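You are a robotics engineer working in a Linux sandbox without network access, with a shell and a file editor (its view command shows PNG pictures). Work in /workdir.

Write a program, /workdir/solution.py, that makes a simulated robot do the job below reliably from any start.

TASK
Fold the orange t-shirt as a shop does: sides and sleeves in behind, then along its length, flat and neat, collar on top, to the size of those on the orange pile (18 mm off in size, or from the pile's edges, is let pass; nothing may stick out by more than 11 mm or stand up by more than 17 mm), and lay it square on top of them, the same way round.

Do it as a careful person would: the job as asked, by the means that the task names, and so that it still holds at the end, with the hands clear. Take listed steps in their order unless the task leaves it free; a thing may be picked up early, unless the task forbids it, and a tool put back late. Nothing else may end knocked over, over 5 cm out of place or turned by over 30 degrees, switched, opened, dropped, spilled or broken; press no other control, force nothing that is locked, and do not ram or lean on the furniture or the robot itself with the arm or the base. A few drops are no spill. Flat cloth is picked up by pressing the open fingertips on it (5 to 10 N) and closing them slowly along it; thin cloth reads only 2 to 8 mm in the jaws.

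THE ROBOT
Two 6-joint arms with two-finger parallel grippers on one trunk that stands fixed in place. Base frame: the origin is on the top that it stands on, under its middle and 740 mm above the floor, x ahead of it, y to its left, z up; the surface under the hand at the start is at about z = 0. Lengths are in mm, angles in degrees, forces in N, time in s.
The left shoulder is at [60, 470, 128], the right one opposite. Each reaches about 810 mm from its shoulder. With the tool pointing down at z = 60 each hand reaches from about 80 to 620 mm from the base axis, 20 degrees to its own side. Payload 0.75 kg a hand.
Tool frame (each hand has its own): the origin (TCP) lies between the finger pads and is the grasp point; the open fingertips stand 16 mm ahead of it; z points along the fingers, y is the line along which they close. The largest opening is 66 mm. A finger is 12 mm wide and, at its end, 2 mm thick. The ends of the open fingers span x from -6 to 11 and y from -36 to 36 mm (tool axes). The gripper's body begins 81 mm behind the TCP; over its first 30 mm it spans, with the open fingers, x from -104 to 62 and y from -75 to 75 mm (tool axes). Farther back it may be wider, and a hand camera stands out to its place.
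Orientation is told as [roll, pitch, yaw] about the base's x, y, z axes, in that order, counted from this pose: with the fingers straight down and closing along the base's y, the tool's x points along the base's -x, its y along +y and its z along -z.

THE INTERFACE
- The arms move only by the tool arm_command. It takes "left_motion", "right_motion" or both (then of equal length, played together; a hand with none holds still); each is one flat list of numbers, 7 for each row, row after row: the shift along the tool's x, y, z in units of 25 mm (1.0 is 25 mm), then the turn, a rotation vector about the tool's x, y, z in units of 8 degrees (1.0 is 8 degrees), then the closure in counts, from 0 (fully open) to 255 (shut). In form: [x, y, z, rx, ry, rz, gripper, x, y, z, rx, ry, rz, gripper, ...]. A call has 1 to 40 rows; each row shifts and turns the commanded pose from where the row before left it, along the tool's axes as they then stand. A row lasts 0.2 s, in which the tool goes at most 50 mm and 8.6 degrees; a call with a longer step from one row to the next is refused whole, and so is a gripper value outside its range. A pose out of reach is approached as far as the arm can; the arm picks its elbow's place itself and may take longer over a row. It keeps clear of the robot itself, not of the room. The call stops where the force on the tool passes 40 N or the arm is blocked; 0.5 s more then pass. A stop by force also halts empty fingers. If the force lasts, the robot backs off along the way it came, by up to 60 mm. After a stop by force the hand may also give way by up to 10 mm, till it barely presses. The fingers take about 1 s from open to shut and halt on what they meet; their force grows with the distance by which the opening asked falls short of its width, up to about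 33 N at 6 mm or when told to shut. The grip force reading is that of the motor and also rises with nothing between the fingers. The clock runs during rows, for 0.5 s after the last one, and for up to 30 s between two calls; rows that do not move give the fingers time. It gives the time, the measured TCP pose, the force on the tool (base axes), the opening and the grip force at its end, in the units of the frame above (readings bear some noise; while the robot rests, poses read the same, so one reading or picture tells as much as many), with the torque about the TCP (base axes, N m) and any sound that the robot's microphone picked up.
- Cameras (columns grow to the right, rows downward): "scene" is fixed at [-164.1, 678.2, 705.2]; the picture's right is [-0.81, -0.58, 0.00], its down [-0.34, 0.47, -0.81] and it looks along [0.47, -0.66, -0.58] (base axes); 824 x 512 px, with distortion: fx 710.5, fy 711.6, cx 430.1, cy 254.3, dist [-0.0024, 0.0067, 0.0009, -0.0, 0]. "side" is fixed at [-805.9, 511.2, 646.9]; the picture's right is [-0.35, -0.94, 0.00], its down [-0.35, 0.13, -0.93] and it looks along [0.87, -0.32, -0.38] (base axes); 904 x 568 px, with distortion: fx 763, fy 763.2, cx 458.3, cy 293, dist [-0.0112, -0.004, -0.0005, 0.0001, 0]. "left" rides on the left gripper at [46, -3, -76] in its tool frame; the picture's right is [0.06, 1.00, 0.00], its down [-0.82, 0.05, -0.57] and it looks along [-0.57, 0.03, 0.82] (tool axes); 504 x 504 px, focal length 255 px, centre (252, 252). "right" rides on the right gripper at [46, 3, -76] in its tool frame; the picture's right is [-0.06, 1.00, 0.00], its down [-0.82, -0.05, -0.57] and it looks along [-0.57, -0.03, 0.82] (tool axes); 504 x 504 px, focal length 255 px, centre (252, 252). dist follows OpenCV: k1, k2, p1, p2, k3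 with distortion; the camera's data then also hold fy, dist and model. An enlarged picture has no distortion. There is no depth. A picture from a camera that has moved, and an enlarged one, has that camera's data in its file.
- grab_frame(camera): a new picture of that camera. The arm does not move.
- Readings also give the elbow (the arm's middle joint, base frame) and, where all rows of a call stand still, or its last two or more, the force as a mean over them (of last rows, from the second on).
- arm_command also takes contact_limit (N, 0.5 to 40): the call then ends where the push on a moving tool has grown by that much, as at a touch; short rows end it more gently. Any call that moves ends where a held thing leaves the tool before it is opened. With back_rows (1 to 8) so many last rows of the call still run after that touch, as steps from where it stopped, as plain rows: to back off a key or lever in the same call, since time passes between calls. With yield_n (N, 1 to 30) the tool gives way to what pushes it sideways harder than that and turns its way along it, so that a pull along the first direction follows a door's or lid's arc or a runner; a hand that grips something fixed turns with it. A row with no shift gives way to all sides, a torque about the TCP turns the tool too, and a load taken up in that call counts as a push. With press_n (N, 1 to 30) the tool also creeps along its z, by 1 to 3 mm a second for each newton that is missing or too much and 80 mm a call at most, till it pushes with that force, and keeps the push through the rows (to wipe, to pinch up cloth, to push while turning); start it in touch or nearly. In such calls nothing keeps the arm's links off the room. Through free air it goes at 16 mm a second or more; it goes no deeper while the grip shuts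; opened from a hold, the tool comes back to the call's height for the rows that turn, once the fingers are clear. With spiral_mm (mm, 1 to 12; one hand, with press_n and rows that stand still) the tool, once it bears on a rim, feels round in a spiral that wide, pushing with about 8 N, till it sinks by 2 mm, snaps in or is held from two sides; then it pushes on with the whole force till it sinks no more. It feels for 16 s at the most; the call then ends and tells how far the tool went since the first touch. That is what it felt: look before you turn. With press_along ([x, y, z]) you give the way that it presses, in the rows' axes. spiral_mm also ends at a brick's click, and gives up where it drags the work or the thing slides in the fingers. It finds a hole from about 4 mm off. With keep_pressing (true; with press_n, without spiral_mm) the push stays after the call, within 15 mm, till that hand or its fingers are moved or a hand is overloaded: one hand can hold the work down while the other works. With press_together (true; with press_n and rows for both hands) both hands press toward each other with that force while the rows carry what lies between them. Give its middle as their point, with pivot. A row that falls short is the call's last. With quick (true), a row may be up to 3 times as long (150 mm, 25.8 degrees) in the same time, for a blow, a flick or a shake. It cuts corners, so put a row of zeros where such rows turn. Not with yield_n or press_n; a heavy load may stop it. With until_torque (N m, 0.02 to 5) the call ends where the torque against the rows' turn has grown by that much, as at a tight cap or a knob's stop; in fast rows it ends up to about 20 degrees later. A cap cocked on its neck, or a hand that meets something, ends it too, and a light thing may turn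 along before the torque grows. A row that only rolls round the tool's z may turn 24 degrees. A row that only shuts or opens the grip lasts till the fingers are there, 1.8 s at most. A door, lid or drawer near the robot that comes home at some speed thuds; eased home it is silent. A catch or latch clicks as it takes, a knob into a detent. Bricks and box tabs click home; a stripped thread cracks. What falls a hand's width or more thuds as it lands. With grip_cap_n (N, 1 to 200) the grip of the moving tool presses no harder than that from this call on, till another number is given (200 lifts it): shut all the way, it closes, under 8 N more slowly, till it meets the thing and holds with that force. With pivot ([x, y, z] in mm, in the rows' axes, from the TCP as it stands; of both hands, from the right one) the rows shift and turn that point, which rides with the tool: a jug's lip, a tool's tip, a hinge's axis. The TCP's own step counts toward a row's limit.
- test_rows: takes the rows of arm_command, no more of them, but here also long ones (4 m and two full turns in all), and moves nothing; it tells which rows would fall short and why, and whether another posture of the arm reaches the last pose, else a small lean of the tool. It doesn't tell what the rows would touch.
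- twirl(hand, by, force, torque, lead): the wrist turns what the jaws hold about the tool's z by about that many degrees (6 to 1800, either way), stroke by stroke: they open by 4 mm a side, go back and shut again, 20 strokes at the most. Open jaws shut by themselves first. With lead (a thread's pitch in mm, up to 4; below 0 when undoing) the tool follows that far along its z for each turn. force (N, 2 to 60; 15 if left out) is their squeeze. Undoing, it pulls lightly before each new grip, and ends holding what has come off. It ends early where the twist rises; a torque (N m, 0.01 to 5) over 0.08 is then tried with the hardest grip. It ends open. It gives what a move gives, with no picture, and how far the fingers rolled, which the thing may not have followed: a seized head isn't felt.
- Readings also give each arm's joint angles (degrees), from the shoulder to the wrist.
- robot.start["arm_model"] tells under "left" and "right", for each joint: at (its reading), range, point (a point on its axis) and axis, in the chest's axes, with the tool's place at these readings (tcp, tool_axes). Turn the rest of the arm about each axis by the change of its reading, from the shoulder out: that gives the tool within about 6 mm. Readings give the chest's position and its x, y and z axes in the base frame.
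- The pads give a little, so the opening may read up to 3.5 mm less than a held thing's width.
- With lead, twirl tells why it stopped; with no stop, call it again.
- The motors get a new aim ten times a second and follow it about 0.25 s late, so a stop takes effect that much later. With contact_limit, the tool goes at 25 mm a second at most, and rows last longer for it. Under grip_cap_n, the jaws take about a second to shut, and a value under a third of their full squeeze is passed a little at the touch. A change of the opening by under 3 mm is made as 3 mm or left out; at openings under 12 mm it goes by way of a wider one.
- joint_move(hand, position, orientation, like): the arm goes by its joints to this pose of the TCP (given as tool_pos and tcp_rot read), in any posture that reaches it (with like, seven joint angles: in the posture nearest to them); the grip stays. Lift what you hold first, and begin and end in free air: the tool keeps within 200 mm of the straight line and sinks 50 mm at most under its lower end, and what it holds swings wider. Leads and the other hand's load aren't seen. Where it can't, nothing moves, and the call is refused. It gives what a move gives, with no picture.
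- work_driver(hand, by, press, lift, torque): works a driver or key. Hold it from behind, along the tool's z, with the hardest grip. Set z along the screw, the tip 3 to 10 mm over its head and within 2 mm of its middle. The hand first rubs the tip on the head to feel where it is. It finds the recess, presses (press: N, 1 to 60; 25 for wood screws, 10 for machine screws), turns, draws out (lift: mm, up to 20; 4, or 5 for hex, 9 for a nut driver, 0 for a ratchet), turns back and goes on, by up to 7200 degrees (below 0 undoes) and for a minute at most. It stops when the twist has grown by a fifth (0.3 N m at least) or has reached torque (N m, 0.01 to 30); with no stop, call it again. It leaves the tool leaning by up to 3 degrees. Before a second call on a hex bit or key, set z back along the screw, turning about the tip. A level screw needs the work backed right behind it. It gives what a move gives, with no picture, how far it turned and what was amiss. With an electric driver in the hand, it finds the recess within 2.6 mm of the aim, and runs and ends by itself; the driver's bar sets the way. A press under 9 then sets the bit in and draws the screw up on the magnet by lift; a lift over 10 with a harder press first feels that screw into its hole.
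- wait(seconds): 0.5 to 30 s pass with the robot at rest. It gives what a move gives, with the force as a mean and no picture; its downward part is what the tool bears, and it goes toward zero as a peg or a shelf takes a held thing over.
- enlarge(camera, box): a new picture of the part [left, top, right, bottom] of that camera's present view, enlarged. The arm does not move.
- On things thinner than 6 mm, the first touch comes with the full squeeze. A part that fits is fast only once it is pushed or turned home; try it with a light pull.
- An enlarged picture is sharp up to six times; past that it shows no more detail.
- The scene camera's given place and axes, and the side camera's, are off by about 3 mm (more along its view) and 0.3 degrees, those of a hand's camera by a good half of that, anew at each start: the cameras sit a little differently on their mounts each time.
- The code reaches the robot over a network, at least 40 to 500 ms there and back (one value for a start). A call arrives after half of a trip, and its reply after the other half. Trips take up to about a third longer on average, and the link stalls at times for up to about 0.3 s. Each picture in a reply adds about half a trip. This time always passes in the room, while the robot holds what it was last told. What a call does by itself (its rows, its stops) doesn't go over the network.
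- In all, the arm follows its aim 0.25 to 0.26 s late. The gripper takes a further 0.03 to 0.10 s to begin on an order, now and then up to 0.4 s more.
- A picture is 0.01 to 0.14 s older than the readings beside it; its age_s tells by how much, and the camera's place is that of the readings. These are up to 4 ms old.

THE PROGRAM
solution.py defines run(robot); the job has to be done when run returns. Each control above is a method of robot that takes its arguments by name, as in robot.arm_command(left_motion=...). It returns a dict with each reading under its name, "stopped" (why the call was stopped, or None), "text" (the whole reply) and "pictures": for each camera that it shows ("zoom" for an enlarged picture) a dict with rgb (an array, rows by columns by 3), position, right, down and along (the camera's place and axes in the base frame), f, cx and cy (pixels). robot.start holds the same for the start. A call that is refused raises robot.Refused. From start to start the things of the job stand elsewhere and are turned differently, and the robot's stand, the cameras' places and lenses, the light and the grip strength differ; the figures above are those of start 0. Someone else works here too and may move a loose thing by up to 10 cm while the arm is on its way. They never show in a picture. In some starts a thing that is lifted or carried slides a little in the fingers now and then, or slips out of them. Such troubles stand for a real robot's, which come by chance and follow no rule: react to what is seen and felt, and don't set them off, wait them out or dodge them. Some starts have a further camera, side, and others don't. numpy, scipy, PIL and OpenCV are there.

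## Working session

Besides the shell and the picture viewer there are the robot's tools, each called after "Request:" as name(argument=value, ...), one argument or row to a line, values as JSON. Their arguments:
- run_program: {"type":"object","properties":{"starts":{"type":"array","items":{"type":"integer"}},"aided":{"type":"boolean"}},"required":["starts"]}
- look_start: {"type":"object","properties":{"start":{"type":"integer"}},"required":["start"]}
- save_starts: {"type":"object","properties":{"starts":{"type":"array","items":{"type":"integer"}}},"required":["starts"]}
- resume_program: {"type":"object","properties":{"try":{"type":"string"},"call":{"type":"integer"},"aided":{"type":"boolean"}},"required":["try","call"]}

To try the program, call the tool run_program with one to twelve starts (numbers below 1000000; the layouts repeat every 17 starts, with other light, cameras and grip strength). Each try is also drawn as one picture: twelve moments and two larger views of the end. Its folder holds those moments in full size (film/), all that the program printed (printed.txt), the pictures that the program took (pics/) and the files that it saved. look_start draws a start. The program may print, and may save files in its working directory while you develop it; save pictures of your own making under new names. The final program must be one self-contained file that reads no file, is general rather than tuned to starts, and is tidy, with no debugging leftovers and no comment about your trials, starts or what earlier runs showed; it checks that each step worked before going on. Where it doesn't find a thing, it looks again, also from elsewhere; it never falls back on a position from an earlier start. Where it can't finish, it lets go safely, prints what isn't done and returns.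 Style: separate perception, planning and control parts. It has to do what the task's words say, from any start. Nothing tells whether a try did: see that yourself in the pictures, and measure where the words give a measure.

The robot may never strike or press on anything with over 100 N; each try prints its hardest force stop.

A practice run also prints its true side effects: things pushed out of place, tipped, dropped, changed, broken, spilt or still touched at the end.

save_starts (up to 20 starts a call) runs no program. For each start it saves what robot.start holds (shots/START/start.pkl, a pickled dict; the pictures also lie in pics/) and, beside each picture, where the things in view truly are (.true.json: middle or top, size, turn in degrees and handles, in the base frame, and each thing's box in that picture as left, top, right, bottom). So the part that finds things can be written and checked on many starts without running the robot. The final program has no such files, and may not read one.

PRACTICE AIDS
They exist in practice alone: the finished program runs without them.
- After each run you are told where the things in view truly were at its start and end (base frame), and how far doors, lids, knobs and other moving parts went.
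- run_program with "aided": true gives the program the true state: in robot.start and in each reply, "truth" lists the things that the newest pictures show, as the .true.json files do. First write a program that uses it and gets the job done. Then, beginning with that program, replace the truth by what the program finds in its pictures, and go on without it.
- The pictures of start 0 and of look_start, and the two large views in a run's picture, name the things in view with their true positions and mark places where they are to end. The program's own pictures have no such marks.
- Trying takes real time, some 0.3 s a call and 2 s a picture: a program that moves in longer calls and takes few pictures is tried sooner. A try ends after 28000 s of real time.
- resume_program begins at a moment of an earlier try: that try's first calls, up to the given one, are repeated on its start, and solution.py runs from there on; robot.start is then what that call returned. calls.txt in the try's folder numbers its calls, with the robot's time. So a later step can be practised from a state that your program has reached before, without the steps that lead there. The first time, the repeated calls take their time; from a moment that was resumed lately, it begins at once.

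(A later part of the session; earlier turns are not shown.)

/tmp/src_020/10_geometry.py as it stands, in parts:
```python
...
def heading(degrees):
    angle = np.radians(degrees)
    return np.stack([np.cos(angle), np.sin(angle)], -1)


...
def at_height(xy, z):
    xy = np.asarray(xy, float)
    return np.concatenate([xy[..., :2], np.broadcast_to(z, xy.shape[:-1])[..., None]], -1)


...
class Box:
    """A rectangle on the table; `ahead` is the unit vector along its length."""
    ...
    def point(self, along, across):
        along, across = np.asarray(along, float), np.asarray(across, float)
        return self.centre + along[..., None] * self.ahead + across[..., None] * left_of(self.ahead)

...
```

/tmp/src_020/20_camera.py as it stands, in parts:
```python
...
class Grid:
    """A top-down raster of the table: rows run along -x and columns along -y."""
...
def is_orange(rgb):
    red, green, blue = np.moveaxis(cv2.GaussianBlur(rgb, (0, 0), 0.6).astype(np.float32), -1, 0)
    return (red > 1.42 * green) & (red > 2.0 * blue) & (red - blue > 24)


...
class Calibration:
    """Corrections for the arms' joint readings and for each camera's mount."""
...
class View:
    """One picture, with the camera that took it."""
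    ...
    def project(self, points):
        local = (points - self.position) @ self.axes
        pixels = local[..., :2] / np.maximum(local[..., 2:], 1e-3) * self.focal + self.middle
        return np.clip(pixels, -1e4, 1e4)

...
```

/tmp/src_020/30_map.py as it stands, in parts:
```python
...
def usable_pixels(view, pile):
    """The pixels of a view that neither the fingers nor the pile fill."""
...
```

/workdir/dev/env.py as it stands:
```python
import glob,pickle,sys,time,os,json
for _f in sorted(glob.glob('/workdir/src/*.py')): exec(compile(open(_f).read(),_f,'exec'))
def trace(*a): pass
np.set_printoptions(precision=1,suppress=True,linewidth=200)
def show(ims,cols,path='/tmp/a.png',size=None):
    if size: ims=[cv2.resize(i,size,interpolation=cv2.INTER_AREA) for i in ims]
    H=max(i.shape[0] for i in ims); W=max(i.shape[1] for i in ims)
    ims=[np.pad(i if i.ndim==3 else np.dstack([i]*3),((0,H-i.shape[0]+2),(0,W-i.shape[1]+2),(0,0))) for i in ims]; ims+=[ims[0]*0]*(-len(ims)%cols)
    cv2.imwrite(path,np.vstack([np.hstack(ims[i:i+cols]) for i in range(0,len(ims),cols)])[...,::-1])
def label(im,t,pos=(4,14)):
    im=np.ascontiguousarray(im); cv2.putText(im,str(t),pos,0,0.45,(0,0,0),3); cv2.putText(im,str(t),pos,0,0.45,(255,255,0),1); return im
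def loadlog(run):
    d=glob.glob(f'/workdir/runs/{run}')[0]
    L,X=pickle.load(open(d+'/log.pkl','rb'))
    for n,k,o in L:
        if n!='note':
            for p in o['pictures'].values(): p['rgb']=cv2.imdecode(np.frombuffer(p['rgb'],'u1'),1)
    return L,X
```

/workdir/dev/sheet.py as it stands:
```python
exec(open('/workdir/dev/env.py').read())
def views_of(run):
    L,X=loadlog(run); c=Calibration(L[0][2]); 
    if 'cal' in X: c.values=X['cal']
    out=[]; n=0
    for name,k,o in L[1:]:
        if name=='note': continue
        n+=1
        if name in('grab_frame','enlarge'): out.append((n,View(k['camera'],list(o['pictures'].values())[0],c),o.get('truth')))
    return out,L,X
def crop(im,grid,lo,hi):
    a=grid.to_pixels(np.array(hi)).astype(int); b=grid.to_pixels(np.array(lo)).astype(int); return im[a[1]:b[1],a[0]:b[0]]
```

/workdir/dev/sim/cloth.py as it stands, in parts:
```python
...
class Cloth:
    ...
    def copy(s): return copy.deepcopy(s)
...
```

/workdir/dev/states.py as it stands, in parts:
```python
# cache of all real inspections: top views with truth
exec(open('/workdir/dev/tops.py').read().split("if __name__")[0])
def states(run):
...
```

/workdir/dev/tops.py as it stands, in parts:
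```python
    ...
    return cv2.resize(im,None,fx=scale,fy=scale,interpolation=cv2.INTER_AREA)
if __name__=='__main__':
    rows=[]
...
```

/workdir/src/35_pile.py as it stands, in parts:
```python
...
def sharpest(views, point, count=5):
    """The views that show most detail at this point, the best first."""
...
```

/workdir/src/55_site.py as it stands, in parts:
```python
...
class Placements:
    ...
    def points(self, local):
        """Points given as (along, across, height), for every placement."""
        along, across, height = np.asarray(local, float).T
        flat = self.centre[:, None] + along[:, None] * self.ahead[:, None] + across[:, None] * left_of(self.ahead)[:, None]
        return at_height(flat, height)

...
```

View /tmp/a.png

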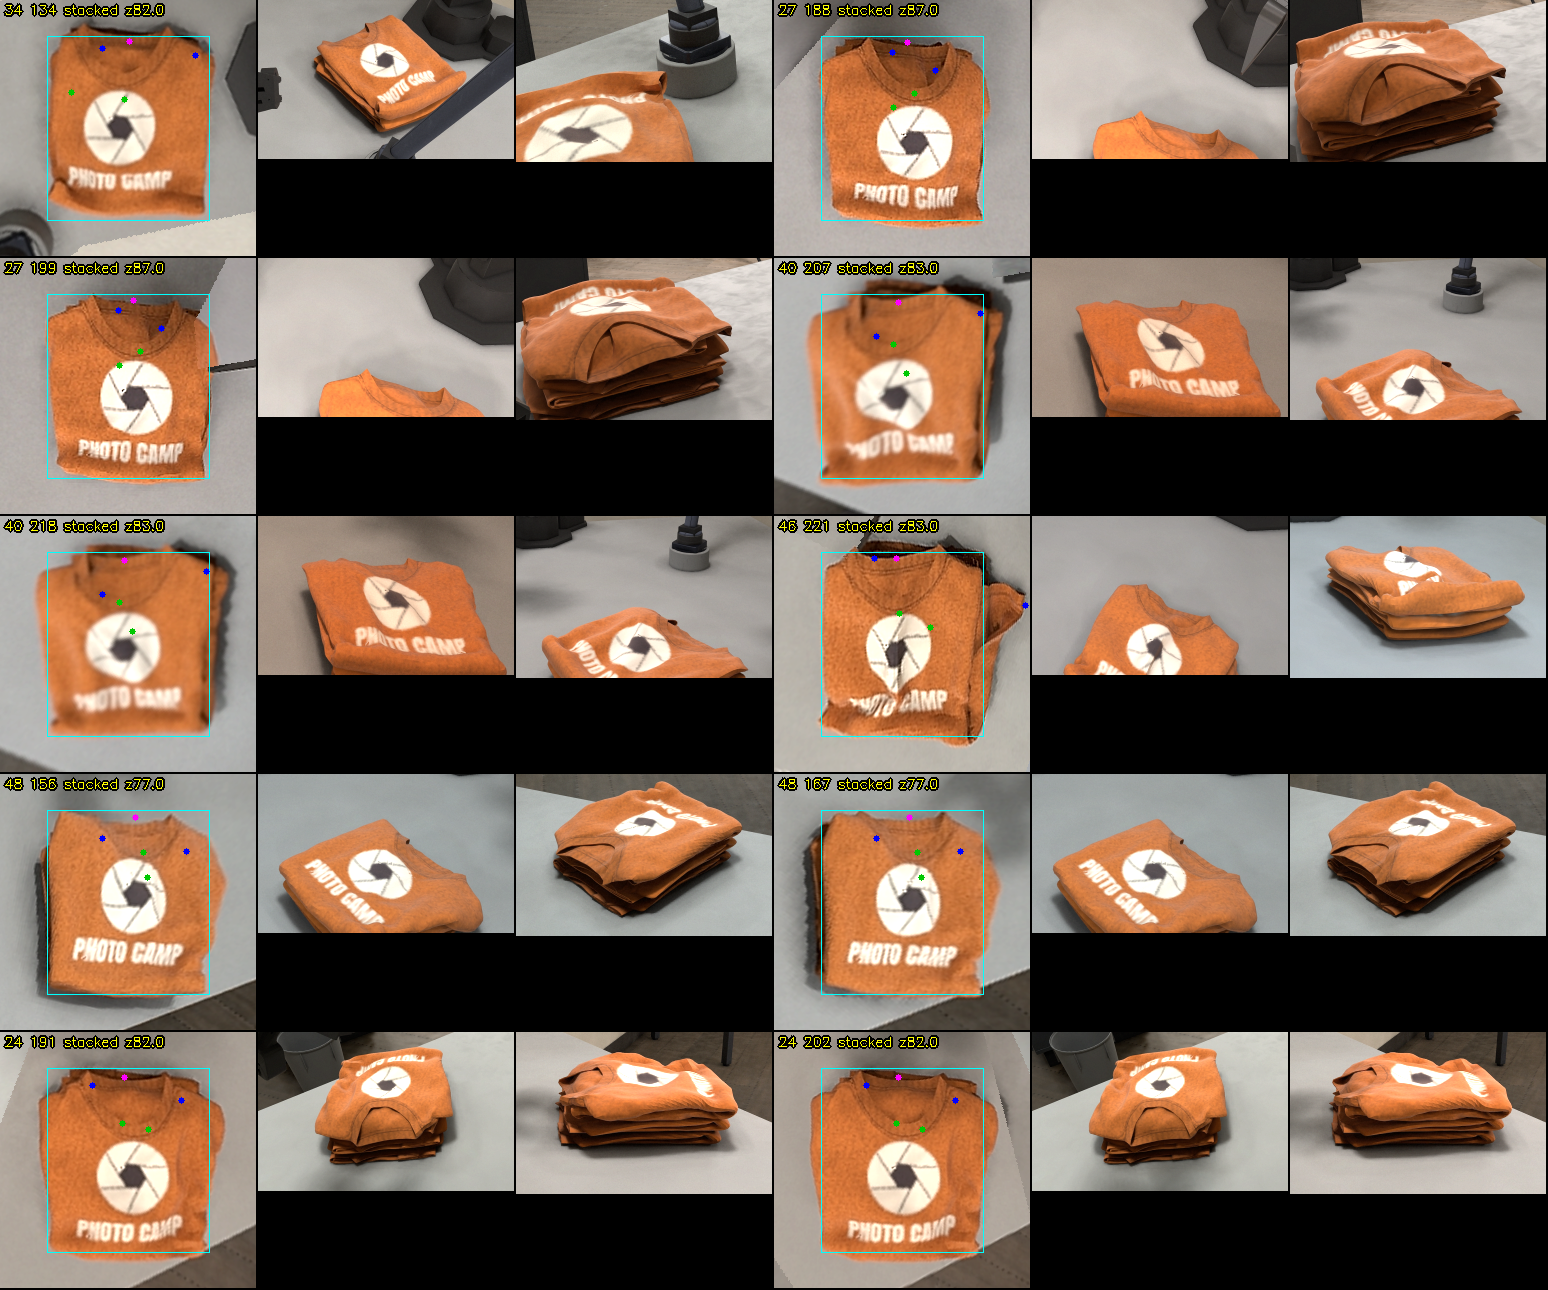

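```bash
cd /workdir; export OMP_NUM_THREADS=1; for r in runs/021_start{34,27,40,46,48,24} runs/019*; do if grep -q '^# stack ' $r/trace.txt; then echo == $r; grep -E '^# (first (True|False)|strip |over |second|\{)' $r/trace.txt | tail -5 | cut -c1-260; fi; done; cat /tmp/ov.py | head -30; python3 - <<'E'
exec(open('dev/env.py').read())
for r in ['021_start34','021_start40','021_start46','021_start48','021_start24']:
    L,X=loadlog(r); print(r,[(t['centre'],t['yaw']) for t in L[0][2]['truth'] if t['name'].startswith('fold')])
E
Z=0 python3 dev/packets.py 380 strip 021_start34 021_start27 021_start40 021_start46 021_start48 021_start24
```

```text
== runs/021_start34
# first False right -1.0 [[485.3, -48.6, 0.0], [90.5, 114.3, 0.0]] [370.0, 16.0] -75.0
# second right [[509.6, -155.3, 0.0], [391.2, 268.5, 0.0]] [361.9, 25.7] -73.8
# strip [199.2, 195.1] [-6.6, -2.0]
# over [[-25, -10, -3, -9, -13, -14, -13, -10, 0, -14, -25], [-25, -13, -12, -8, -5, -3, -4, -6, -8, -8, -13], [-25, -16, -7, -7, -6, -4, -4, -7, -11, -9, -25], [-25, -4, -5, -3, 0, 2, 4, 5, 9, -4, -25]]
== runs/021_start27
# first True left -1.0 [[207.4, 107.5, 0.0], [595.2, -71.3, 0.0]] [349.9, -61.2] 154.7
# second left [[132.0, -58.7, 0.0], [508.0, -239.1, 0.0]] [354.6, -61.8] 155.0
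# strip [197.0, 189.2] [-8.8, -7.9]
# over [[-25, -25, -12, -11, -16, -14, -9, -3, -12, -20, -25], [-25, -14, -8, -6, -4, -1, -1, -1, -3, -5, -25], [-25, -7, 6, 0, -1, -3, -7, -12, -14, -17, -25], [-25, -6, -5, -2, -25, -25, -25, 3, -1, -13, -25]]
== runs/021_start40
# first False left 1.0 [[161.2, 37.8, 0.0], [540.0, -108.4, 0.0]] [242.0, -32.0] 120.0
# second left [[217.6, 182.0, 0.0], [437.5, -189.9, 0.0]] [243.0, -44.7] 120.0
# strip [204.9, 194.3] [-0.9, -2.9]
# over [[-15, -8, -6, 2, -9, -15, -20, -19, -12, -25, -25], [-25, -2, 0, 1, 0, -2, -2, -4, -5, -7, -7], [-25, -10, 18, 15, 11, 7, 3, -1, -5, -8, -19], [-25, 2, 1, 0, 1, 2, 2, 7, 13, 8, -25]]
# over [[-15, -8, -6, 2, -10, -15, -20, -20, -14, -25, -25], [-25, -3, -3, -3, -1, -2, -3, -5, -7, -11, -11], [-25, -10, 15, 9, 10, 5, 3, -2, -6, -8, -19], [-25, 2, 1, 0, 1, 1, 2, 7, 13, 8, -25]]
== runs/021_start46
# first False left 1.0 [[483.6, 85.1, 0.0], [52.3, 60.0, 0.0]] [226.0, -48.0] 120.0
# first False left 1.0 [[127.5, 43.6, 0.0], [522.9, -101.2, 0.0]] [226.0, -48.0] 120.0
# second left [[198.3, 172.3, 0.0], [421.6, -199.9, 0.0]] [224.6, -53.4] 120.4
# strip [203.0, 192.7] [-2.9, -4.5]
# over [[-25, -18, -9, 3, -6, -12, -25, -7, -5, -13, -25], [-25, -10, -8, -7, -5, -10, -5, -3, -3, -3, -4], [-25, -1, 1, 2, 2, 0, -2, -4, -8, -8, -25], [-1, 4, 1, -3, -3, 0, 14, 1, 0, -9, -25]]
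== runs/021_start48
# first False left 1.0 [[88.5, 69.6, 0.0], [494.7, -28.9, 0.0]] [210.0, 16.0] 112.5
# second left [[218.1, 235.1, 0.0], [382.7, -158.9, 0.0]] [214.0, 2.5] 112.1
# strip [200.1, 194.2] [-5.8, -2.9]
# over [[-25, -25, -8, -15, -19, -25, -25, -18, -13, -8, -25], [-25, 1, 3, 4, 6, 8, 5, 4, 2, -2, -6], [-25, -14, -5, -2, -5, -7, -8, -10, -9, -11, -17], [-12, -3, -1, 3, 8, 15, 18, 17, 7, -14, -25]]
# over [[-25, -25, -10, -15, -19, -25, -25, -19, -14, -12, -25], [-25, -4, -1, 3, 3, 5, 5, 4, 2, -2, -6], [-25, -14, -5, -2, -5, -7, -9, -10, -10, -12, -18], [-12, -4, -1, 3, 8, 15, 18, 17, 7, -14, -25]]
== runs/021_start24
# first False left 1.0 [[483.7, 51.9, 0.0], [94.6, -114.2, 0.0]] [258.0, -96.0] 120.0
# second left [[229.6, 121.9, 0.0], [458.4, -246.8, 0.0]] [257.7, -100.8] 121.2
# strip [206.1, 206.6] [0.2, 9.5]
# over [[-25, -25, -20, -7, -13, -16, -15, -4, -10, -13, -25], [-25, -6, -6, -4, -1, 0, 0, -1, -3, -7, -8], [-25, -9, 14, 12, 12, 10, 4, -1, -5, -7, -25], [-25, -5, -2, -1, 1, 5, 13, 18, 16, -12, -25]]
# over [[-25, -25, -25, -7, -13, -16, -15, -4, -10, -15, -25], [-25, -6, -6, -4, -1, -1, -2, -5, -9, -9, -25], [-25, -9, 14, 12, 12, 10, 4, -1, -5, -7, -25], [-25, -8, -2, -1, 1, 0, 10, 17, 15, -12, -25]]
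== runs/019_start11
# first False right 1.0 [[63.5, -63.1, 0.0], [457.2, -96.5, 0.0]] [402.0, -112.0] -135.0
# second right [[190.3, -183.7, 0.0], [505.3, 103.3, 0.0]] [414.0, -107.0] -138.9
# strip [202.6, 193.6] [-10.0, 0.2]
# over [[-16, -13, -7, -3, -11, -15, -16, -17, -7, -14, -20], [-25, -7, -4, -1, 0, 2, 1, 1, 2, 0, -25], [-25, 2, 10, 8, 6, 5, 2, -1, -4, -6, -25], [-12, -8, -6, -2, 0, 2, 4, 8, 9, 8, -25]]
# over [[-15, -14, -10, -8, -14, -19, -19, -19, -10, -13, -25], [-25, -8, -4, 0, 1, 2, 2, 3, 2, -1, -25], [-25, -3, 12, 6, 3, 1, -2, -5, -6, -8, -25], [-7, -6, -4, -3, 0, 3, 5, 8, 12, 8, -25]]
== runs/019_start15
# first False left 1.0 [[487.7, 92.6, 0.0], [99.1, -64.3, 0.0]] [290.0, 96.0] 52.5
# second left [[480.0, 194.3, 0.0], [226.4, -145.5, 0.0]] [282.5, 88.5] 52.6
# strip [211.8, 181.5] [2.0, -17.9]
# over [[-25, -13, -14, -7, -10, -17, -25, -17, -14, -15, -19], [-25, -6, 2, 3, 4, 4, 2, 2, 0, -3, -5], [-25, 4, 16, 13, 7, 2, -1, -7, -11, -13, -25], [-5, -4, -4, -1, 2, 3, 6, 8, 9, 3, -25]]
# over [[-25, -13, -11, -4, -10, -16, -20, -16, -14, -15, -17], [-25, -7, 1, 3, 4, 5, 3, 3, -1, -4, -6], [-25, 2, 16, 12, 6, 2, -2, -7, -11, -13, -25], [-6, -3, -4, -1, 3, 3, 4, 7, 6, 4, -25]]
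== runs/019_start2
# first False left -1.0 [[528.3, 18.8, 0.0], [105.2, 17.1, 0.0]] [482.0, -112.0] 82.5
# second left [[417.8, 90.1, 0.0], [366.2, -333.8, 0.0]] [487.7, -121.8] 83.7
# strip [210.4, 194.2] [0.6, -5.2]
# strip [212.6, 195.7] [2.7, -3.6]
# over [[-25, -11, -16, -8, -13, -18, -20, -25, -25, -16, -25], [-4, -1, 1, 3, 4, 3, 3, 1, -2, -8, -25], [-25, 6, 23, 31, 30, 27, 23, 15, 10, 49, 70], [-25, -10, -8, -5, -4, -2, 0, -1, -1, -6, -25]]
== runs/019_start4
# first False left 1.0 [[466.5, 29.2, 0.0], [76.5, 101.9, 0.0]] [226.0, -48.0] 120.0
# second left [[197.9, 174.4, 0.0], [438.3, -178.8, 0.0]] [239.1, -51.4] 122.2
# strip [215.6, 183.7] [-1.3, -2.7]
# over [[-25, -20, -13, -15, -25, -25, -25, -25, -4, -14, -25], [-25, -2, 5, 9, 9, 9, 6, 3, -2, -7, -11], [-25, -3, 10, 8, 7, 4, 1, -4, -8, -13, -16], [-25, 2, 2, 6, 9, 17, 22, 9, 8, -8, -25]]
# over [[-25, -18, -10, -13, -18, -18, -18, -17, -8, -20, -25], [-25, -1, 4, 6, 6, 6, 5, 2, -1, -5, -9], [-25, -11, 6, 7, 8, 6, 2, -1, 0, -5, -17], [-25, 1, 5, 7, 13, 18, 25, 14, 7, -7, -25]]
== runs/019_start9
# first False left 1.0 [[498.8, 58.4, 0.0], [105.2, -94.5, 0.0]] [290.0, 96.0] 52.5
# second left [[477.1, 203.7, 0.0], [221.2, -149.6, 0.0]] [281.1, 91.5] 52.1
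# strip [219.4, 190.8] [2.5, 4.4]
# over [[-16, -12, -11, -13, -14, -15, -13, -7, -11, -10, -12], [-25, -7, -5, -2, -2, -1, -1, -2, -4, -5, -11], [-25, 10, 10, 10, 6, 4, 1, -4, -9, -8, -25], [-25, 0, 5, 10, 13, 16, 19, 22, 20, 6, -25]]
# over [[-25, -11, -9, -13, -15, -15, -13, -6, -11, -11, -12], [-25, -5, -3, -2, -1, 0, -1, -3, -5, -6, -14], [-25, 13, 14, 11, 9, 6, 3, -2, -6, -8, -25], [-25, -1, 4, 7, 10, 14, 13, 14, 12, 4, -25]]
exec(open('/workdir/dev/env.py').read()); V=dict(over_tol=16.)
for run in sys.argv[1:]:
  for d in sorted(glob.glob('/workdir/runs/'+run)):
    L,X=loadlog(d.split('/')[-1]); c=Calibration(L[0][2]); c.values=X.get('cal',c.values); views=[]
    for name,k,o in L[1:]:
        if name=='grab_frame': views.append(View(k['camera'],list(o['pictures'].values())[0],c))
        if name=='note' and o.startswith('pileat'): a=eval(o[7:].replace('] ','],').replace(' ',',').replace(',,',',')); pile=Box(np.array(a[0]),heading(a[1]),244.,215.)
        if name=='note' and o.startswith('packet'):
            vs=views[-int(o.split()[1]):]; print(d[-12:],o); print(overhangs(vs,pile).astype(int))
021_start34 [([115.0, -216.0, 31.0], -113.0), ([121.0, -223.0, 10.0], -116.0)]
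021_start40 [([504.0, 395.0, 31.0], 66.0), ([494.0, 404.0, 10.0], 64.0)]
021_start46 [([335.0, 434.0, 31.0], 53.0), ([326.0, 445.0, 10.0], 50.0)]
021_start48 [([513.0, 423.0, 31.0], 24.0), ([514.0, 433.0, 10.0], 21.0)]
021_start24 [([340.0, 419.0, 31.0], 63.0), ([335.0, 425.0, 10.0], 61.0)]
```

View /tmp/a.png

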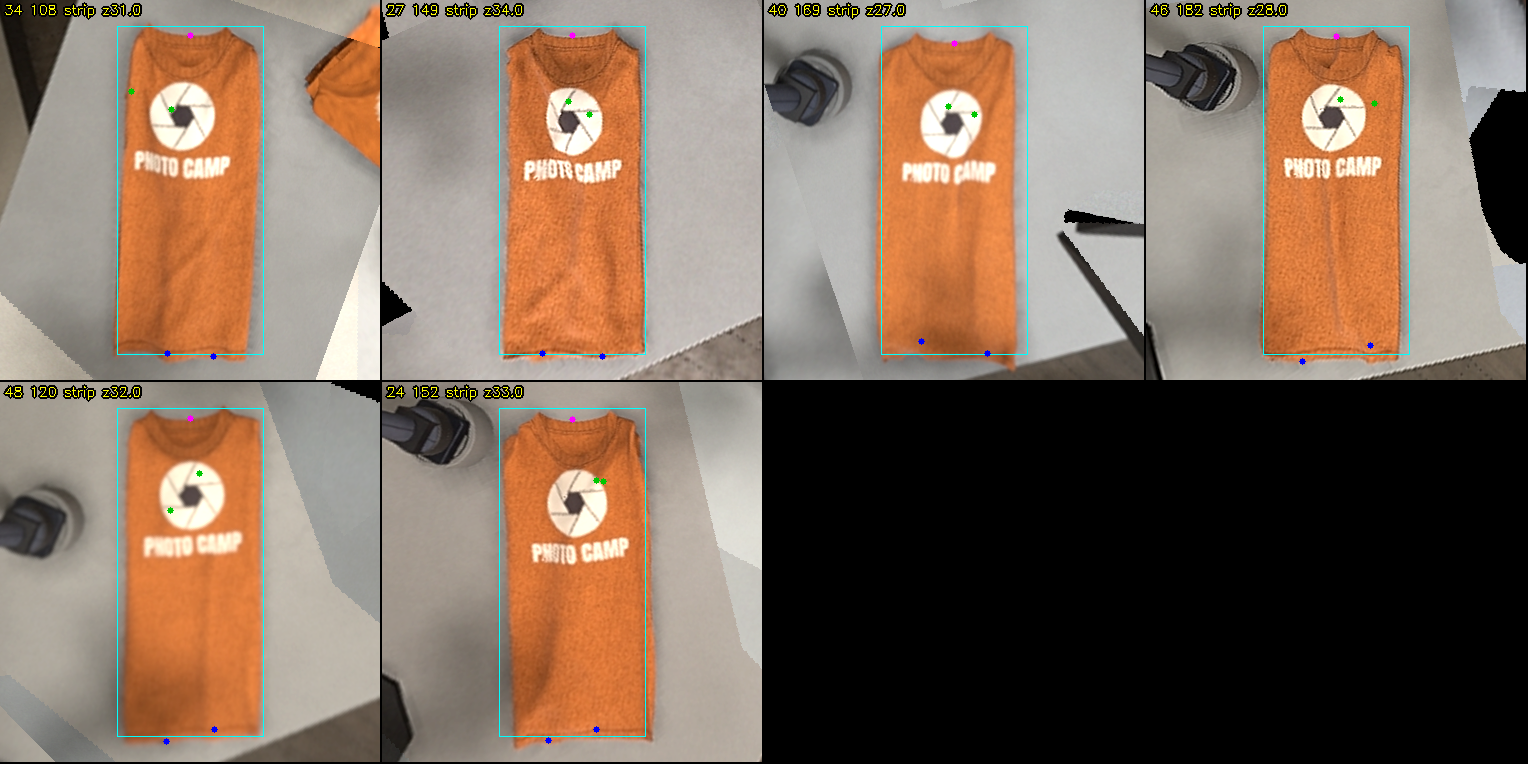

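```bash
cd /workdir; export OMP_NUM_THREADS=1; cat dev/env.py; cat > dev/hmap.py <<'E'
exec(open('/workdir/dev/tops.py').read().split("if __name__")[0])
def heights(views,B,zs,half=(135,120),step=2.):
    g=Grid((-half[0],-half[1]),half,step); P=B.point(*np.moveaxis(g.points(),-1,0)); cost=[]
    ims=[]
    for v in views:
        a=np.log(v.rgb.astype('f4').mean(-1)+8); a=cv2.GaussianBlur(a,(0,0),0.7)-cv2.GaussianBlur(a,(0,0),3.); ims.append((np.tanh(a/0.05).astype('f4'),usable_pixels(v,None).astype('f4')))
    for z in zs:
        S=np.zeros(g.shape,'f4'); Q=S.copy(); N=S.copy()
        for v,(a,u) in zip(views,ims):
            q=v.project(at_height(P,z)).astype('f4'); w=cv2.remap(u,q,None,1)>0.99; x=cv2.remap(a,q,None,1)*w; S+=x; Q+=x*x; N+=w
        num=cv2.GaussianBlur(S*S-Q,(0,0),3.); den=cv2.GaussianBlur(Q*np.maximum(N-1,1),(0,0),3.)+1e-3; cost.append(num/den)
    cost=np.array(cost); H=ndimage.median_filter(zs[cost.argmax(0)],5); return g,P,H,cost.max(0)
def tile(views,B,zs,name,half=(135,120)):
    g,P,H,C=heights(views,B,zs,half); v=sharpest(views,at_height(B.centre,60.),1)[0]
    rgb=cv2.remap(v.rgb,v.project(at_height(P,H)).astype('f4'),None,1); m=ndimage.binary_fill_holes(is_orange(rgb))&(C>0.15)
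    col=cv2.applyColorMap(np.clip((H-zs[0])/(zs[-1]-zs[0])*255,0,255).astype('u1'),cv2.COLORMAP_TURBO)[...,::-1]*m[...,None]
    print(name,len(views),'pct',np.percentile(H[m],[10,50,90,99]),'rows',[int(np.median(H[r][m[r]])) if m[r].any() else 0 for r in range(8,H.shape[0]-4,8)])
    return [label(cv2.resize(np.ascontiguousarray(x),None,fx=2,fy=2),name) for x in(np.clip(rgb*(215/np.percentile(rgb[...,0],85)),0,255).astype('u1'),col.astype('u1'))]
if __name__=='__main__':
  rows=[]
  for run in sys.argv[1:]:
    L,X=loadlog(run); c=Calibration(L[0][2]); c.values=X.get('cal',c.values); views=[]; last=None
    for name,k,o in L[1:]:
        if name=='grab_frame': views.append(View(k['camera'],list(o['pictures'].values())[0],c))
        if name=='note' and o.startswith('pileat'): a=eval(o[7:].replace('] ','],').replace(' ',',').replace(',,',',')); pile=Box(np.array(a[0]),heading(a[1]),244.,215.)
        if name=='note' and o.startswith('packet'): last=(views[-int(o.split()[1]):],pile)
    rows+=tile(*last,np.arange(40,95.,1.5),run[4:])
  show(rows,6)
E
python3 dev/hmap.py 021_start{34,27,40,46,48,24} 019_start{11,15,9}
```

```text
import glob,pickle,sys,time,os,json
for _f in sorted(glob.glob('/workdir/src/*.py')): exec(compile(open(_f).read(),_f,'exec'))
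def trace(*a): pass
np.set_printoptions(precision=1,suppress=True,linewidth=200)
def show(ims,cols,path='/tmp/a.png',size=None):
    if size: ims=[cv2.resize(i,size,interpolation=cv2.INTER_AREA) for i in ims]
    H=max(i.shape[0] for i in ims); W=max(i.shape[1] for i in ims)
    ims=[np.pad(i if i.ndim==3 else np.dstack([i]*3),((0,H-i.shape[0]+2),(0,W-i.shape[1]+2),(0,0))) for i in ims]; ims+=[ims[0]*0]*(-len(ims)%cols)
    cv2.imwrite(path,np.vstack([np.hstack(ims[i:i+cols]) for i in range(0,len(ims),cols)])[...,::-1])
def label(im,t,pos=(4,14)):
    im=np.ascontiguousarray(im); cv2.putText(im,str(t),pos,0,0.45,(0,0,0),3); cv2.putText(im,str(t),pos,0,0.45,(255,255,0),1); return im
def loadlog(run):
    d=glob.glob(f'/workdir/runs/{run}')[0]
    L,X=pickle.load(open(d+'/log.pkl','rb'))
    for n,k,o in L:
        if n!='note':
            for p in o['pictures'].values(): p['rgb']=cv2.imdecode(np.frombuffer(p['rgb'],'u1'),1)
    return L,X
start34 6 pct [58.  70.  77.5 80.5] rows [49, 59, 65, 73, 73, 73, 73, 70, 71, 72, 71, 68, 64, 68, 79, 0]
start27 12 pct [56.5 67.  79.  83.5] rows [41, 56, 62, 67, 71, 73, 73, 67, 67, 68, 68, 67, 62, 63, 76, 0]
start40 12 pct [50.5 64.  76.  89.5] rows [40, 47, 58, 67, 67, 65, 65, 70, 68, 68, 62, 59, 58, 58, 62, 0]
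start46 6 pct [53.5 64.  77.5 83.5] rows [56, 55, 56, 64, 68, 64, 58, 65, 67, 68, 68, 68, 64, 68, 80, 57]
start48 12 pct [47.5 62.5 71.5 74.5] rows [56, 53, 50, 58, 64, 65, 65, 68, 68, 70, 70, 65, 64, 61, 64, 59]
start24 12 pct [49.  71.5 80.5 85. ] rows [43, 62, 67, 73, 76, 77, 76, 74, 73, 71, 70, 73, 70, 70, 70, 40]
start11 6 pct [53.5 68.5 77.5 80.5] rows [44, 52, 55, 62, 70, 76, 77, 76, 74, 74, 70, 70, 67, 64, 65, 62]
start15 6 pct [47.5 62.5 71.5 86.5] rows [49, 46, 50, 55, 62, 62, 62, 64, 67, 67, 65, 62, 64, 62, 59, 40]
start9 6 pct [52.  64.  74.5 76. ] rows [40, 53, 58, 59, 64, 68, 73, 73, 68, 65, 65, 65, 65, 65, 64, 40]
```

View /tmp/a.png

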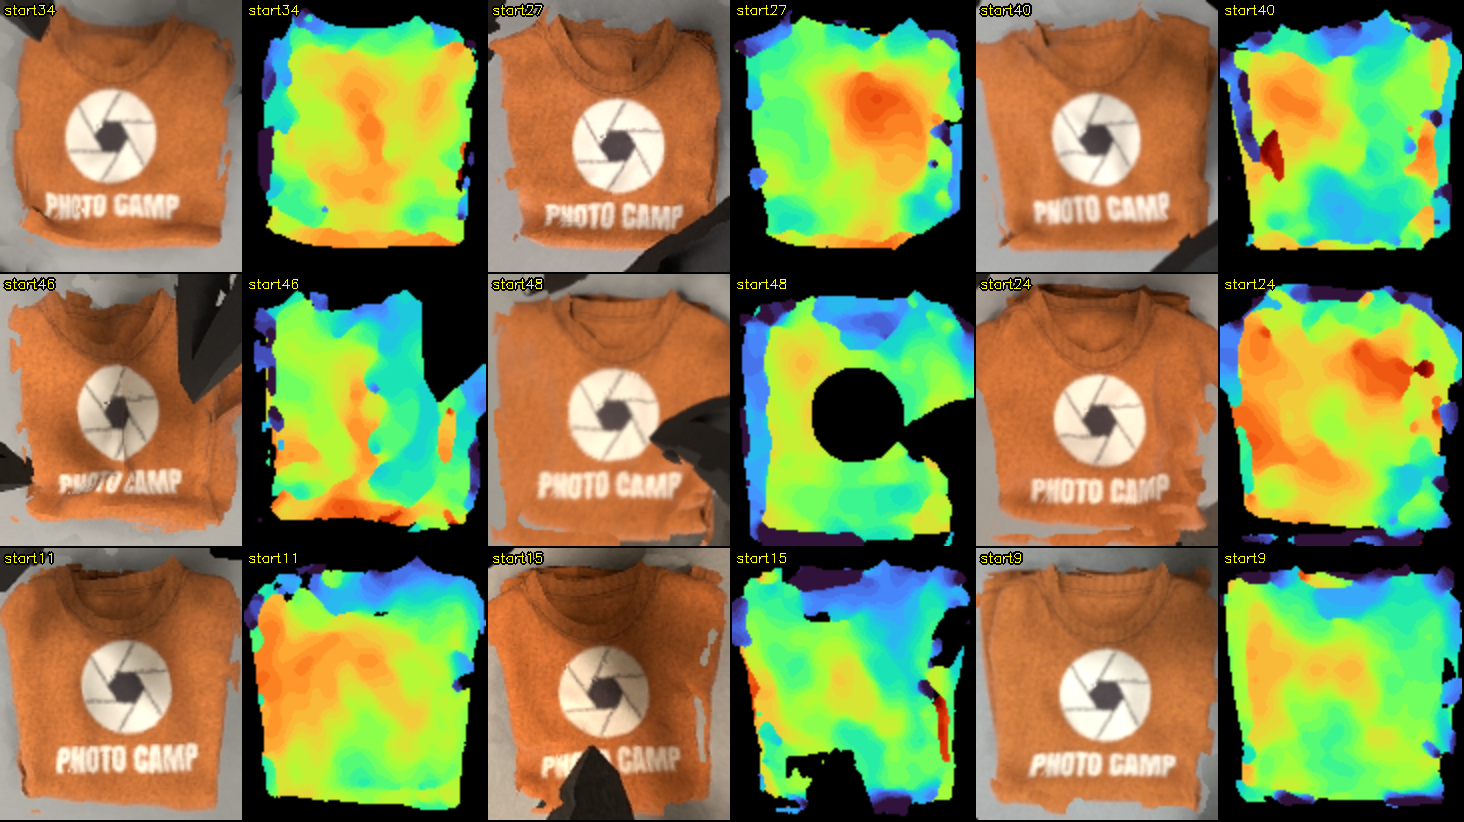

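```bash
cd /workdir; for f in dev/base.py dev/s5.py dev/e7.py dev/t_common.py /tmp/t.py dev/mock.py; do echo "## $f"; cut -c1-260 $f | head -40; done; sed -n '/^# stack /,/^# failed/p' runs/021_start48/trace.txt | cut -c1-150 | grep -v 'grab_frame\|truth' | head -40; grep -E '^# (pile|calib|dragged|drag plan)' runs/021_start48/trace.txt
```

```text
## dev/base.py

BASE=dict(time=380.,disc_tol=30.,stray_tol=20.,width_tol=40.,length_tol=50.,tuck_in=160.,tuck_up=165.,pat_min=8.,pat_in=2.,pat_open=40.)
## dev/s5.py
STATE= {'start': {'stopped': None, 'time_s': 0.0, 'left_tool_pos': [281.7, 62.3, 267.7], 'left_tcp_rot': [0.9, 0.4, -0.4], 'left_wrist_force': [-0.1, 0.1, -0.6], 'left_wrist_torque': [0.03, -0.01, 0.0], 'left_finger_gap': 66.0, 'left_gripper_force': 0.0, 'left
# stack [[381.7, -164.5, 0.0], [291.4, -91.7, 0.0]] [333.4, -132.0] -128.9 [264.6, 243.5] -170.3
## dev/e7.py
exec_=None
def restore(rec):
    import types
    S=STATE; st=dict(S['start']); now=rec.start
    for p in st['pictures'].values(): p['rgb']=np.zeros((568,904,3) if p['f']>740 else (512,824,3),'u1')
    rec.start=st; job=Job(rec); rig=job.rig
    rig.calibration.values=np.array(S['cal']); rig.reading=S['reading']; rig.aim={h:(np.array(a[0]),Rotation.from_matrix(np.array(a[1])).as_matrix()) for h,a in S['aim'].items()}
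    rig.closure={h:0 for h in HANDS}
    mk=lambda d:Box(np.array(d['centre']),np.array(d['ahead']),244.,215.)
    job.pile,job.home=mk(S['pile']),mk(S['home']); job.mark=Print(job.pile.point(-9.,7.),job.pile.ahead,94.,94.,35.); job.found=job.pile,job.mark; job.site=Site(np.array(S['table']),job.pile,job.reach)
    rec.extra['cal']=rig.calibration.values; rec.extra['pile']=vars(job.pile); rec.extra['start']=S['start']
    return job
def snap(job,tag,centre,half=200.,zs=(0.,70.)):
    rig=job.rig
    for name,pic in rig.robot.start['pictures'].items():
        if name in HANDS: continue
        v=View(name,pic,rig.calibration); px=v.project(np.vstack([at_height(centre[:2]+heading(np.arange(0,360,30.))*half,z) for z in zs])); H,W=v.rgb.shape[:2]
        lo,hi=np.maximum(px.min(0),0),np.minimum(px.max(0),[W,H])
        if (hi-lo>40).all(): rig.zoom(name,[*lo,*hi])
    trace('snap',tag)
def mid(job): return (job.rig.tip('left')+job.rig.tip('right'))/2
def orbit(job,box,z=50.):
    """Close pictures of a packet from above and from its sides."""
    rig=job.rig
    job.hands.look_at(spots_around([box.centre],150.,z),2); trace('snap','top'); truth()
    snap(job,'end',box.centre,170.)
def experiment(rec):
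    global trace, truth, V
    trace=rec.note
    def truth():
        for t in rec.truth or []:
            if t['name']=='orange t-shirt': rec.note('truth',np.array(t['own_corners']+[t['neck']]),100*t['lies_open'],t['top_z'])
            elif t['name'].startswith('folded'): rec.note('ptruth',np.array(t['centre']),t['yaw']+90)
    V=dict(BASE); globals().update(DEV_look=lambda job,tag:snap(job,tag,job.pile.centre,185.),DEV_zoom=lambda *a:0); job=restore(rec)
    try: trial(job)
    except Trouble as t: print('trouble',t)
## dev/t_common.py
STRIP=Box(np.array([333.4,-132.0]),heading(-128.9),480.,212.)
def air_fold(job,w=78.,at=3.):
    s=STRIP; grasp=Grasp(BY_WAIST,at_height(s.point(*pair(at,w).T),0.),bearing(s.ahead),True)
    job.hands.lay(plan_stacking(grasp,job.site.on_left,s,job.pile),BY_WAIST,job.pile)
## /tmp/t.py
def trial(job):
    air_fold(job)
    job.tidy()
    start=job.pile
    for shift in ([130.,-20.],[215.,95.]):
        job.home=replace(start,centre=start.centre+shift); job.return_pile()
    job.look_at_packet()
## dev/mock.py
# dry run of solution.py's trial on a kinematic mock
import os,sys; os.chdir('/tmp'); src=open('/workdir/solution.py').read(); exec(src)
class Mock:
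    class Refused(Exception): pass
    def __init__(s):
        s.start=dict(pictures={},text='',stopped=None); s.P={h:(np.array(a[0]),Rotation.from_matrix(np.array(a[1])).as_matrix()) for h,a in STATE['aim'].items()}; s.g={h:66. for h in HANDS}; s.t=0; s.off=np.array(STATE['cal'])
    def rd(s):
        o=dict(stopped=None,text='',time_s=round(s.t,1),pictures={})
        for k,(h,(p,A)) in enumerate(s.P.items()):
            t,B=forward(h,inverse(h,p,A)+s.off[k]); up=max(2-(t+TIP*B[:,2])[2]+abs(B[2,1])*s.g[h]/2,0)
            o[h+'_tool_pos']=(p+up*UP).round(1).tolist(); o[h+'_tcp_rot']=Rotation.from_matrix(A@TOOL_DOWN).as_euler('xyz',degrees=True).tolist(); o[h+'_wrist_force']=[0,0,round(2.5*up,1)]; o[h+'_finger_gap']=max(s.g[h],5.)
        return o
    def wait(s,**k): return s.rd()
    def arm_command(s,**k):
        lim=3 if k.get('quick') else 1; sp={h:arm_spheres(h,*s.P[h]) for h in HANDS}
        for n,h in enumerate(HANDS):
            if h+'_motion' not in k: continue
            R=np.array(k[h+'_motion']).reshape(-1,7); assert len(R)<=40; L=[s.P[h]]
            for r in R:
                assert norm(r[:3])*25<=50*lim and norm(r[3:6])*8<=8.6*lim
                p,A=L[-1]; L.append((p+A@r[:3]*25,A@from_rotvec(r[3:6]*8)))
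            s.P[h]=L[-1]; P=straight_path(*L); q=inverse(h,P.tcp,P.axes); s.g[h]=66*(1-R[-1,6]/255); rows=len(R)
            P=Path(*forward(h,q+s.off[n])); sp[h]=arm_spheres(h,P.tcp,P.axes)
            if joint_slack(q).min()<-3: print('slack',s.t,h,q[joint_slack(q).argmin()].round())
            if clearance(P.tcp,P.axes).min()<0: print('clearance',s.t,h,clearance(P.tcp,P.axes).min())
        if arms_gap(*sp.values()).min()<5: print('arms gap',round(s.t),arms_gap(*sp.values()).min())
        s.t+=rows*.2+.7; return s.rd()
    def grab_frame(s,camera): return dict(pictures={camera:STATE['start']['pictures'][camera]})
    def enlarge(s,camera,box): return dict(pictures={'zoom':STATE['start']['pictures'][camera]})
m=Mock(); run(m); print('sim s',m.t); print(''.join(l[:200] for l in open('/tmp/trace.txt') if l.startswith('#') and 'snap' not in l))
# stack [[172.6, -14.2, 0.0], [269.4, 26.0, 0.0]] [222.2, 3.1] 112.5 [474.2, 101.8] 111.5
138 arm_command rows=19 t=344.0 real=9 {'quick': True} l:[269.7, 22.0, 63.1] F[3.0, -2.8, 2.0] g65.9 r:[177.2, -6.8, 85.5] F[1.2, 2.5, 2.9] g65.9
139 arm_command rows=3 t=345.5 real=4 {} l:[270.5, 22.0, 29.2] F[1.8, -0.8, 3.4] g65.9 r:[177.5, -6.3, 49.6] F[1.1, 1.7, 3.4] g65.9
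140 arm_command rows=4 t=347.3 real=24 {} l:[274.1, 25.0, 15.9] F[2.0, -1.7, 16.7] g65.9 r:[177.0, -8.5, 21.8] F[2.1, 2.8, 18.0] g65.9
141 arm_command rows=8 t=351.3 real=67 {} l:[276.6, 25.0, 15.9] F[1.0, -2.5, 14.5] g6.8 r:[177.6, -6.3, 21.7] F[-1.0, -4.7, 12.0] g6.8
# pinched right [-2.7, -1.5, -2.6] 6.8 [-7.2, -1.9] 14.8 left [5.2, 3.2, -4.9] 6.8 [-24.3, -10.0] 13.5
142 arm_command rows=31 t=358.5 real=132 {} l:[549.9, 35.9, 67.7] F[-13.5, 9.9, 3.4] g6.5 r:[451.0, -3.5, 76.7] F[8.5, 12.8, 0.7] g6.5
143 arm_command rows=4 t=360.2 real=31 {} l:[555.9, 35.2, 72.3] F[-15.5, 9.8, 0.2] g6.5 r:[453.7, -7.1, 77.7] F[-1.1, -0.3, -4.3] g6.5
# placed right [456.2, -5.5, 59.7] [1.0, 1.8, 4.3] [22.5, 15.0] -7.5 left [551.0, 26.9, 59.3] [7.5, 9.1, 4.7] [5.2, -29.6] -3.0
144 arm_command rows=4 t=362.3 real=28 {} l:[559.6, 37.6, 72.2] F[0.0, -1.6, 1.9] g29.5 r:[455.8, -9.6, 78.1] F[-1.5, -0.5, -3.6] g29.5
145 arm_command rows=5 t=364.4 real=28 {} l:[561.0, 42.2, 123.8] F[0.4, 0.0, -4.3] g29.9 r:[455.6, -8.0, 141.8] F[0.6, 0.3, -5.2] g29.5
146 arm_command rows=14 t=368.2 real=12 {'quick': True} l:[353.3, 159.9, 412.0] F[3.7, -5.4, 3.6] g65.9 r:[509.6, -168.1, 457.4] F[-0.8, -0.3, -6.0] g
149 arm_command rows=5 t=371.5 real=3 {'quick': True} l:[432.9, 223.1, 319.0] F[5.6, -4.7, 2.5] g65.9 r:[389.0, -159.2, 406.0] F[6.3, 5.8, 5.8] g65.5
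152 arm_command rows=7 t=375.3 real=3 {'quick': True} l:[396.3, 341.9, 378.5] F[-5.4, 0.6, -5.0] g65.9 r:[275.1, -335.2, 550.9] F[0.6, 1.7, -6.1] g65.
# over [[-25, -25, -8, -15, -19, -25, -25, -18, -13, -8, -25], [-25, 1, 3, 4, 6, 8, 5, 4, 2, -2, -6], [-25, -14, -5, -2, -5, -7, -8, -10, -9, -11, -17
# packet 6 the shirt sticks out over the pile [-3.5, -3.8] -2.8 68.3
155 enlarge {'camera': 'scene', 'box': [449, 364, 755, 512]} real=2
156 enlarge {'camera': 'side', 'box': [265, 232, 538, 413]} real=2
# zoomed stacked
157 arm_command rows=19 t=383.2 real=4 {'quick': True} l:[320.1, 157.8, 535.8] F[-1.5, 2.6, -3.4] g65.9 r:[502.5, -186.3, 369.2] F[-9.6, -3.7, -5.9] g
160 arm_command rows=8 t=387.3 real=3 {'quick': True} l:[510.9, 209.5, 215.9] F[-15.6, 4.6, -3.5] g65.9 r:[220.7, -144.1, 535.4] F[1.7, 5.5, 10.9] g65
163 arm_command rows=8 t=391.2 real=3 {'quick': True} l:[317.0, 456.3, 418.3] F[3.8, 2.2, 5.3] g65.9 r:[138.6, -144.8, 502.7] F[2.4, 4.3, 7.6] g65.5
# over [[-25, -25, -10, -15, -19, -25, -25, -19, -14, -12, -25], [-25, -4, -1, 3, 3, 5, 5, 4, 2, -2, -6], [-25, -14, -5, -2, -5, -7, -9, -10, -10, -12
# packet 12 the shirt sticks out over the pile [-3.4, -3.0] -11.1 69.3
166 enlarge {'camera': 'scene', 'box': [449, 364, 755, 512]} real=2
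167 enlarge {'camera': 'side', 'box': [265, 232, 538, 413]} real=2
# zoomed stacked
# failed the shirt sticks out over the pile
# calib 94.4
# pile [509.3, 418.5] 111.7 [-10.0, 7.5] 34.4
# pileat [508.5, 418.7] 117.5 35.4 4
# drag plan 0.3 [-270.0, 195.0]
# dragged [-11.4, -8.0, 4.7] 4.8
# pileat [474.2, 101.8] 111.5 36.4 4
# pileat [506.9, 208.0] 121.4 67.8 4
# pileat [518.2, 257.7] 117.8 67.2 4
# pileat [520.3, 257.5] 122.0 66.4 4
# pileat [554.3, 394.8] 118.8 68.1 4
# pileat [549.6, 413.9] 122.2 67.5 4
```

```bash
cd /workdir; ls dev dev/sim; grep -l "STATE=" dev/*.py; cat dev/mkstate.py 2>/dev/null || cat dev/state.py 2>/dev/null; grep -nE '^(13[0-9]) ' runs/021_start48/trace.txt | cut -c1-120; sed -n '134,140p' runs/021_start48/calls.txt | cut -c1-150
```

```text
dev:
ba.py
base.py
build.sh
common.py
deep.py
dry5.py
dry6.py
e1.py
e2.py
e3.py
e4.py
e5.py
e6.py
e7.py
e8.py
ed.py
env.py
fake.py
fit1.py
hmap.py
ideal.py
kin.py
lib0.py
mock.py
old
ortho.py
packets.py
pinches.py
rec.py
recog.py
s5.py
seq.py
sheet.py
sim
state.py
states.py
surv.py
t_common.py
tails.py
tb.sh
tops.py
tr.py
tv.py
variants.py
worlds.pkl
zoom.py

dev/sim:
cloth.py
jit.py
job.py
kernels.py
lab.py
replay.py
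robot.py
stack.py
t1.py
t2.py
t3.py
t4.py
t5.py
t6.py
dev/s5.py
dev/state.py
# usage: state.py run call -> python text that restores the job after that call
exec(open('/workdir/dev/sheet.py').read())
run,upto=sys.argv[1],int(sys.argv[2]); L,X=loadlog(run); st=L[0][2]
c=Calibration(st); c.values=X['cal']; n=0; aim={h:read_pose(st,h) for h in HANDS}; views=[]; pile=home=Pile(**X['pile']); strip=None; table=None; notes=[]
for name,k,o in L[1:]:
    if name=='note':
        if o.startswith('pile ') : table=find_table(views)
        if o.startswith('pileat'):
            w=eval('['+o[7:].replace('] ','], ').replace(' ',',').replace(',,',',')+']'); pile=Pile(np.array(w[0]),heading(w[1]),244.,215.,w[4])
        if o.startswith('stack '): strip=o
        continue
    n+=1
    if n>upto:
        continue
    if name=='grab_frame': views.append(View(k['camera'],list(o['pictures'].values())[0],c))
    if name=='arm_command':
        for h in HANDS:
            if h+'_motion' in k:
                tcp,ax=aim[h]
                for row in np.array(k[h+'_motion']).reshape(-1,7)*[25,25,25,8,8,8,1]: tcp,ax=tcp+ax@row[:3],ax@from_rotvec(row[3:6])
                aim[h]=(tcp,ax) if not o['stopped'] and 'press_n' not in k and 'out of reach' not in o['text'] else read_pose(o,h)
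    P=pile
    if n==upto: last=o
n=0
for name,k,o in L[1:]:
    n+=name!='note'
    if n<=upto and name=='note' and o.startswith('pileat'):
        w=eval('['+o[7:].replace('] ','], ').replace(' ',',').replace(',,',',')+']'); P=Pile(np.array(w[0]),heading(w[1]),244.,215.,w[4])
def lit(x):
    if isinstance(x,np.ndarray): return x.round(6).tolist()
    if isinstance(x,dict): return {a:lit(b) for a,b in x.items() if a not in('rgb','truth','text')}
    if isinstance(x,(list,tuple)): return [lit(b) for b in x]
    return x.item() if isinstance(x,np.generic) else x
rd=[o for name,k,o in [e for e in L[1:] if e[0]!='note'][:upto] if 'left_tool_pos' in o][-1]
print('STATE=',lit(dict(start={k:v for k,v in st.items() if k!='arm_model'},reading={k:v for k,v in rd.items() if k!='pictures'},cal=X['cal'],aim=aim,table=table,home=vars(home),pile=vars(P))))
print('#',strip)
204:130 arm_command rows=15 t=327.0 real=9 {'press_n': 8.0} l:[467.0, 51.8, 52.7] F[-7.0, 12.1, 8.0] g65.9
206:131 arm_command rows=4 t=328.7 real=5 {} l:[453.8, 43.1, 99.7] F[-11.5, 12.8, -3.1] g65.9
207:132 arm_command rows=7 t=331.2 real=3 {'quick': True} l:[373.4, 128.1, 285.2] F[10.7, -6.2, 2.5] g65.9 r:[395.5, -13
208:133 grab_frame {'camera': 'left'} real=1
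209:134 grab_frame {'camera': 'right'} real=1
210:135 arm_command rows=12 t=335.8 real=3 {'quick': True} l:[456.0, 152.6, 280.9] F[-11.1, 8.2, -8.1] g65.9 r:[270.4, -
211:136 grab_frame {'camera': 'left'} real=2
212:137 grab_frame {'camera': 'right'} real=1
220:138 arm_command rows=19 t=344.0 real=9 {'quick': True} l:[269.7, 22.0, 63.1] F[3.0, -2.8, 2.0] g65.9 r:[177.2, -6.8,
221:139 arm_command rows=3 t=345.5 real=4 {} l:[270.5, 22.0, 29.2] F[1.8, -0.8, 3.4] g65.9 r:[177.5, -6.3, 49.6] F[1.1, 
134 332.2 s grab_frame
135 335.8 s arm_command
136 336.3 s grab_frame
137 336.9 s grab_frame
138 344.0 s arm_command
139 345.5 s arm_command
140 347.3 s arm_command
```

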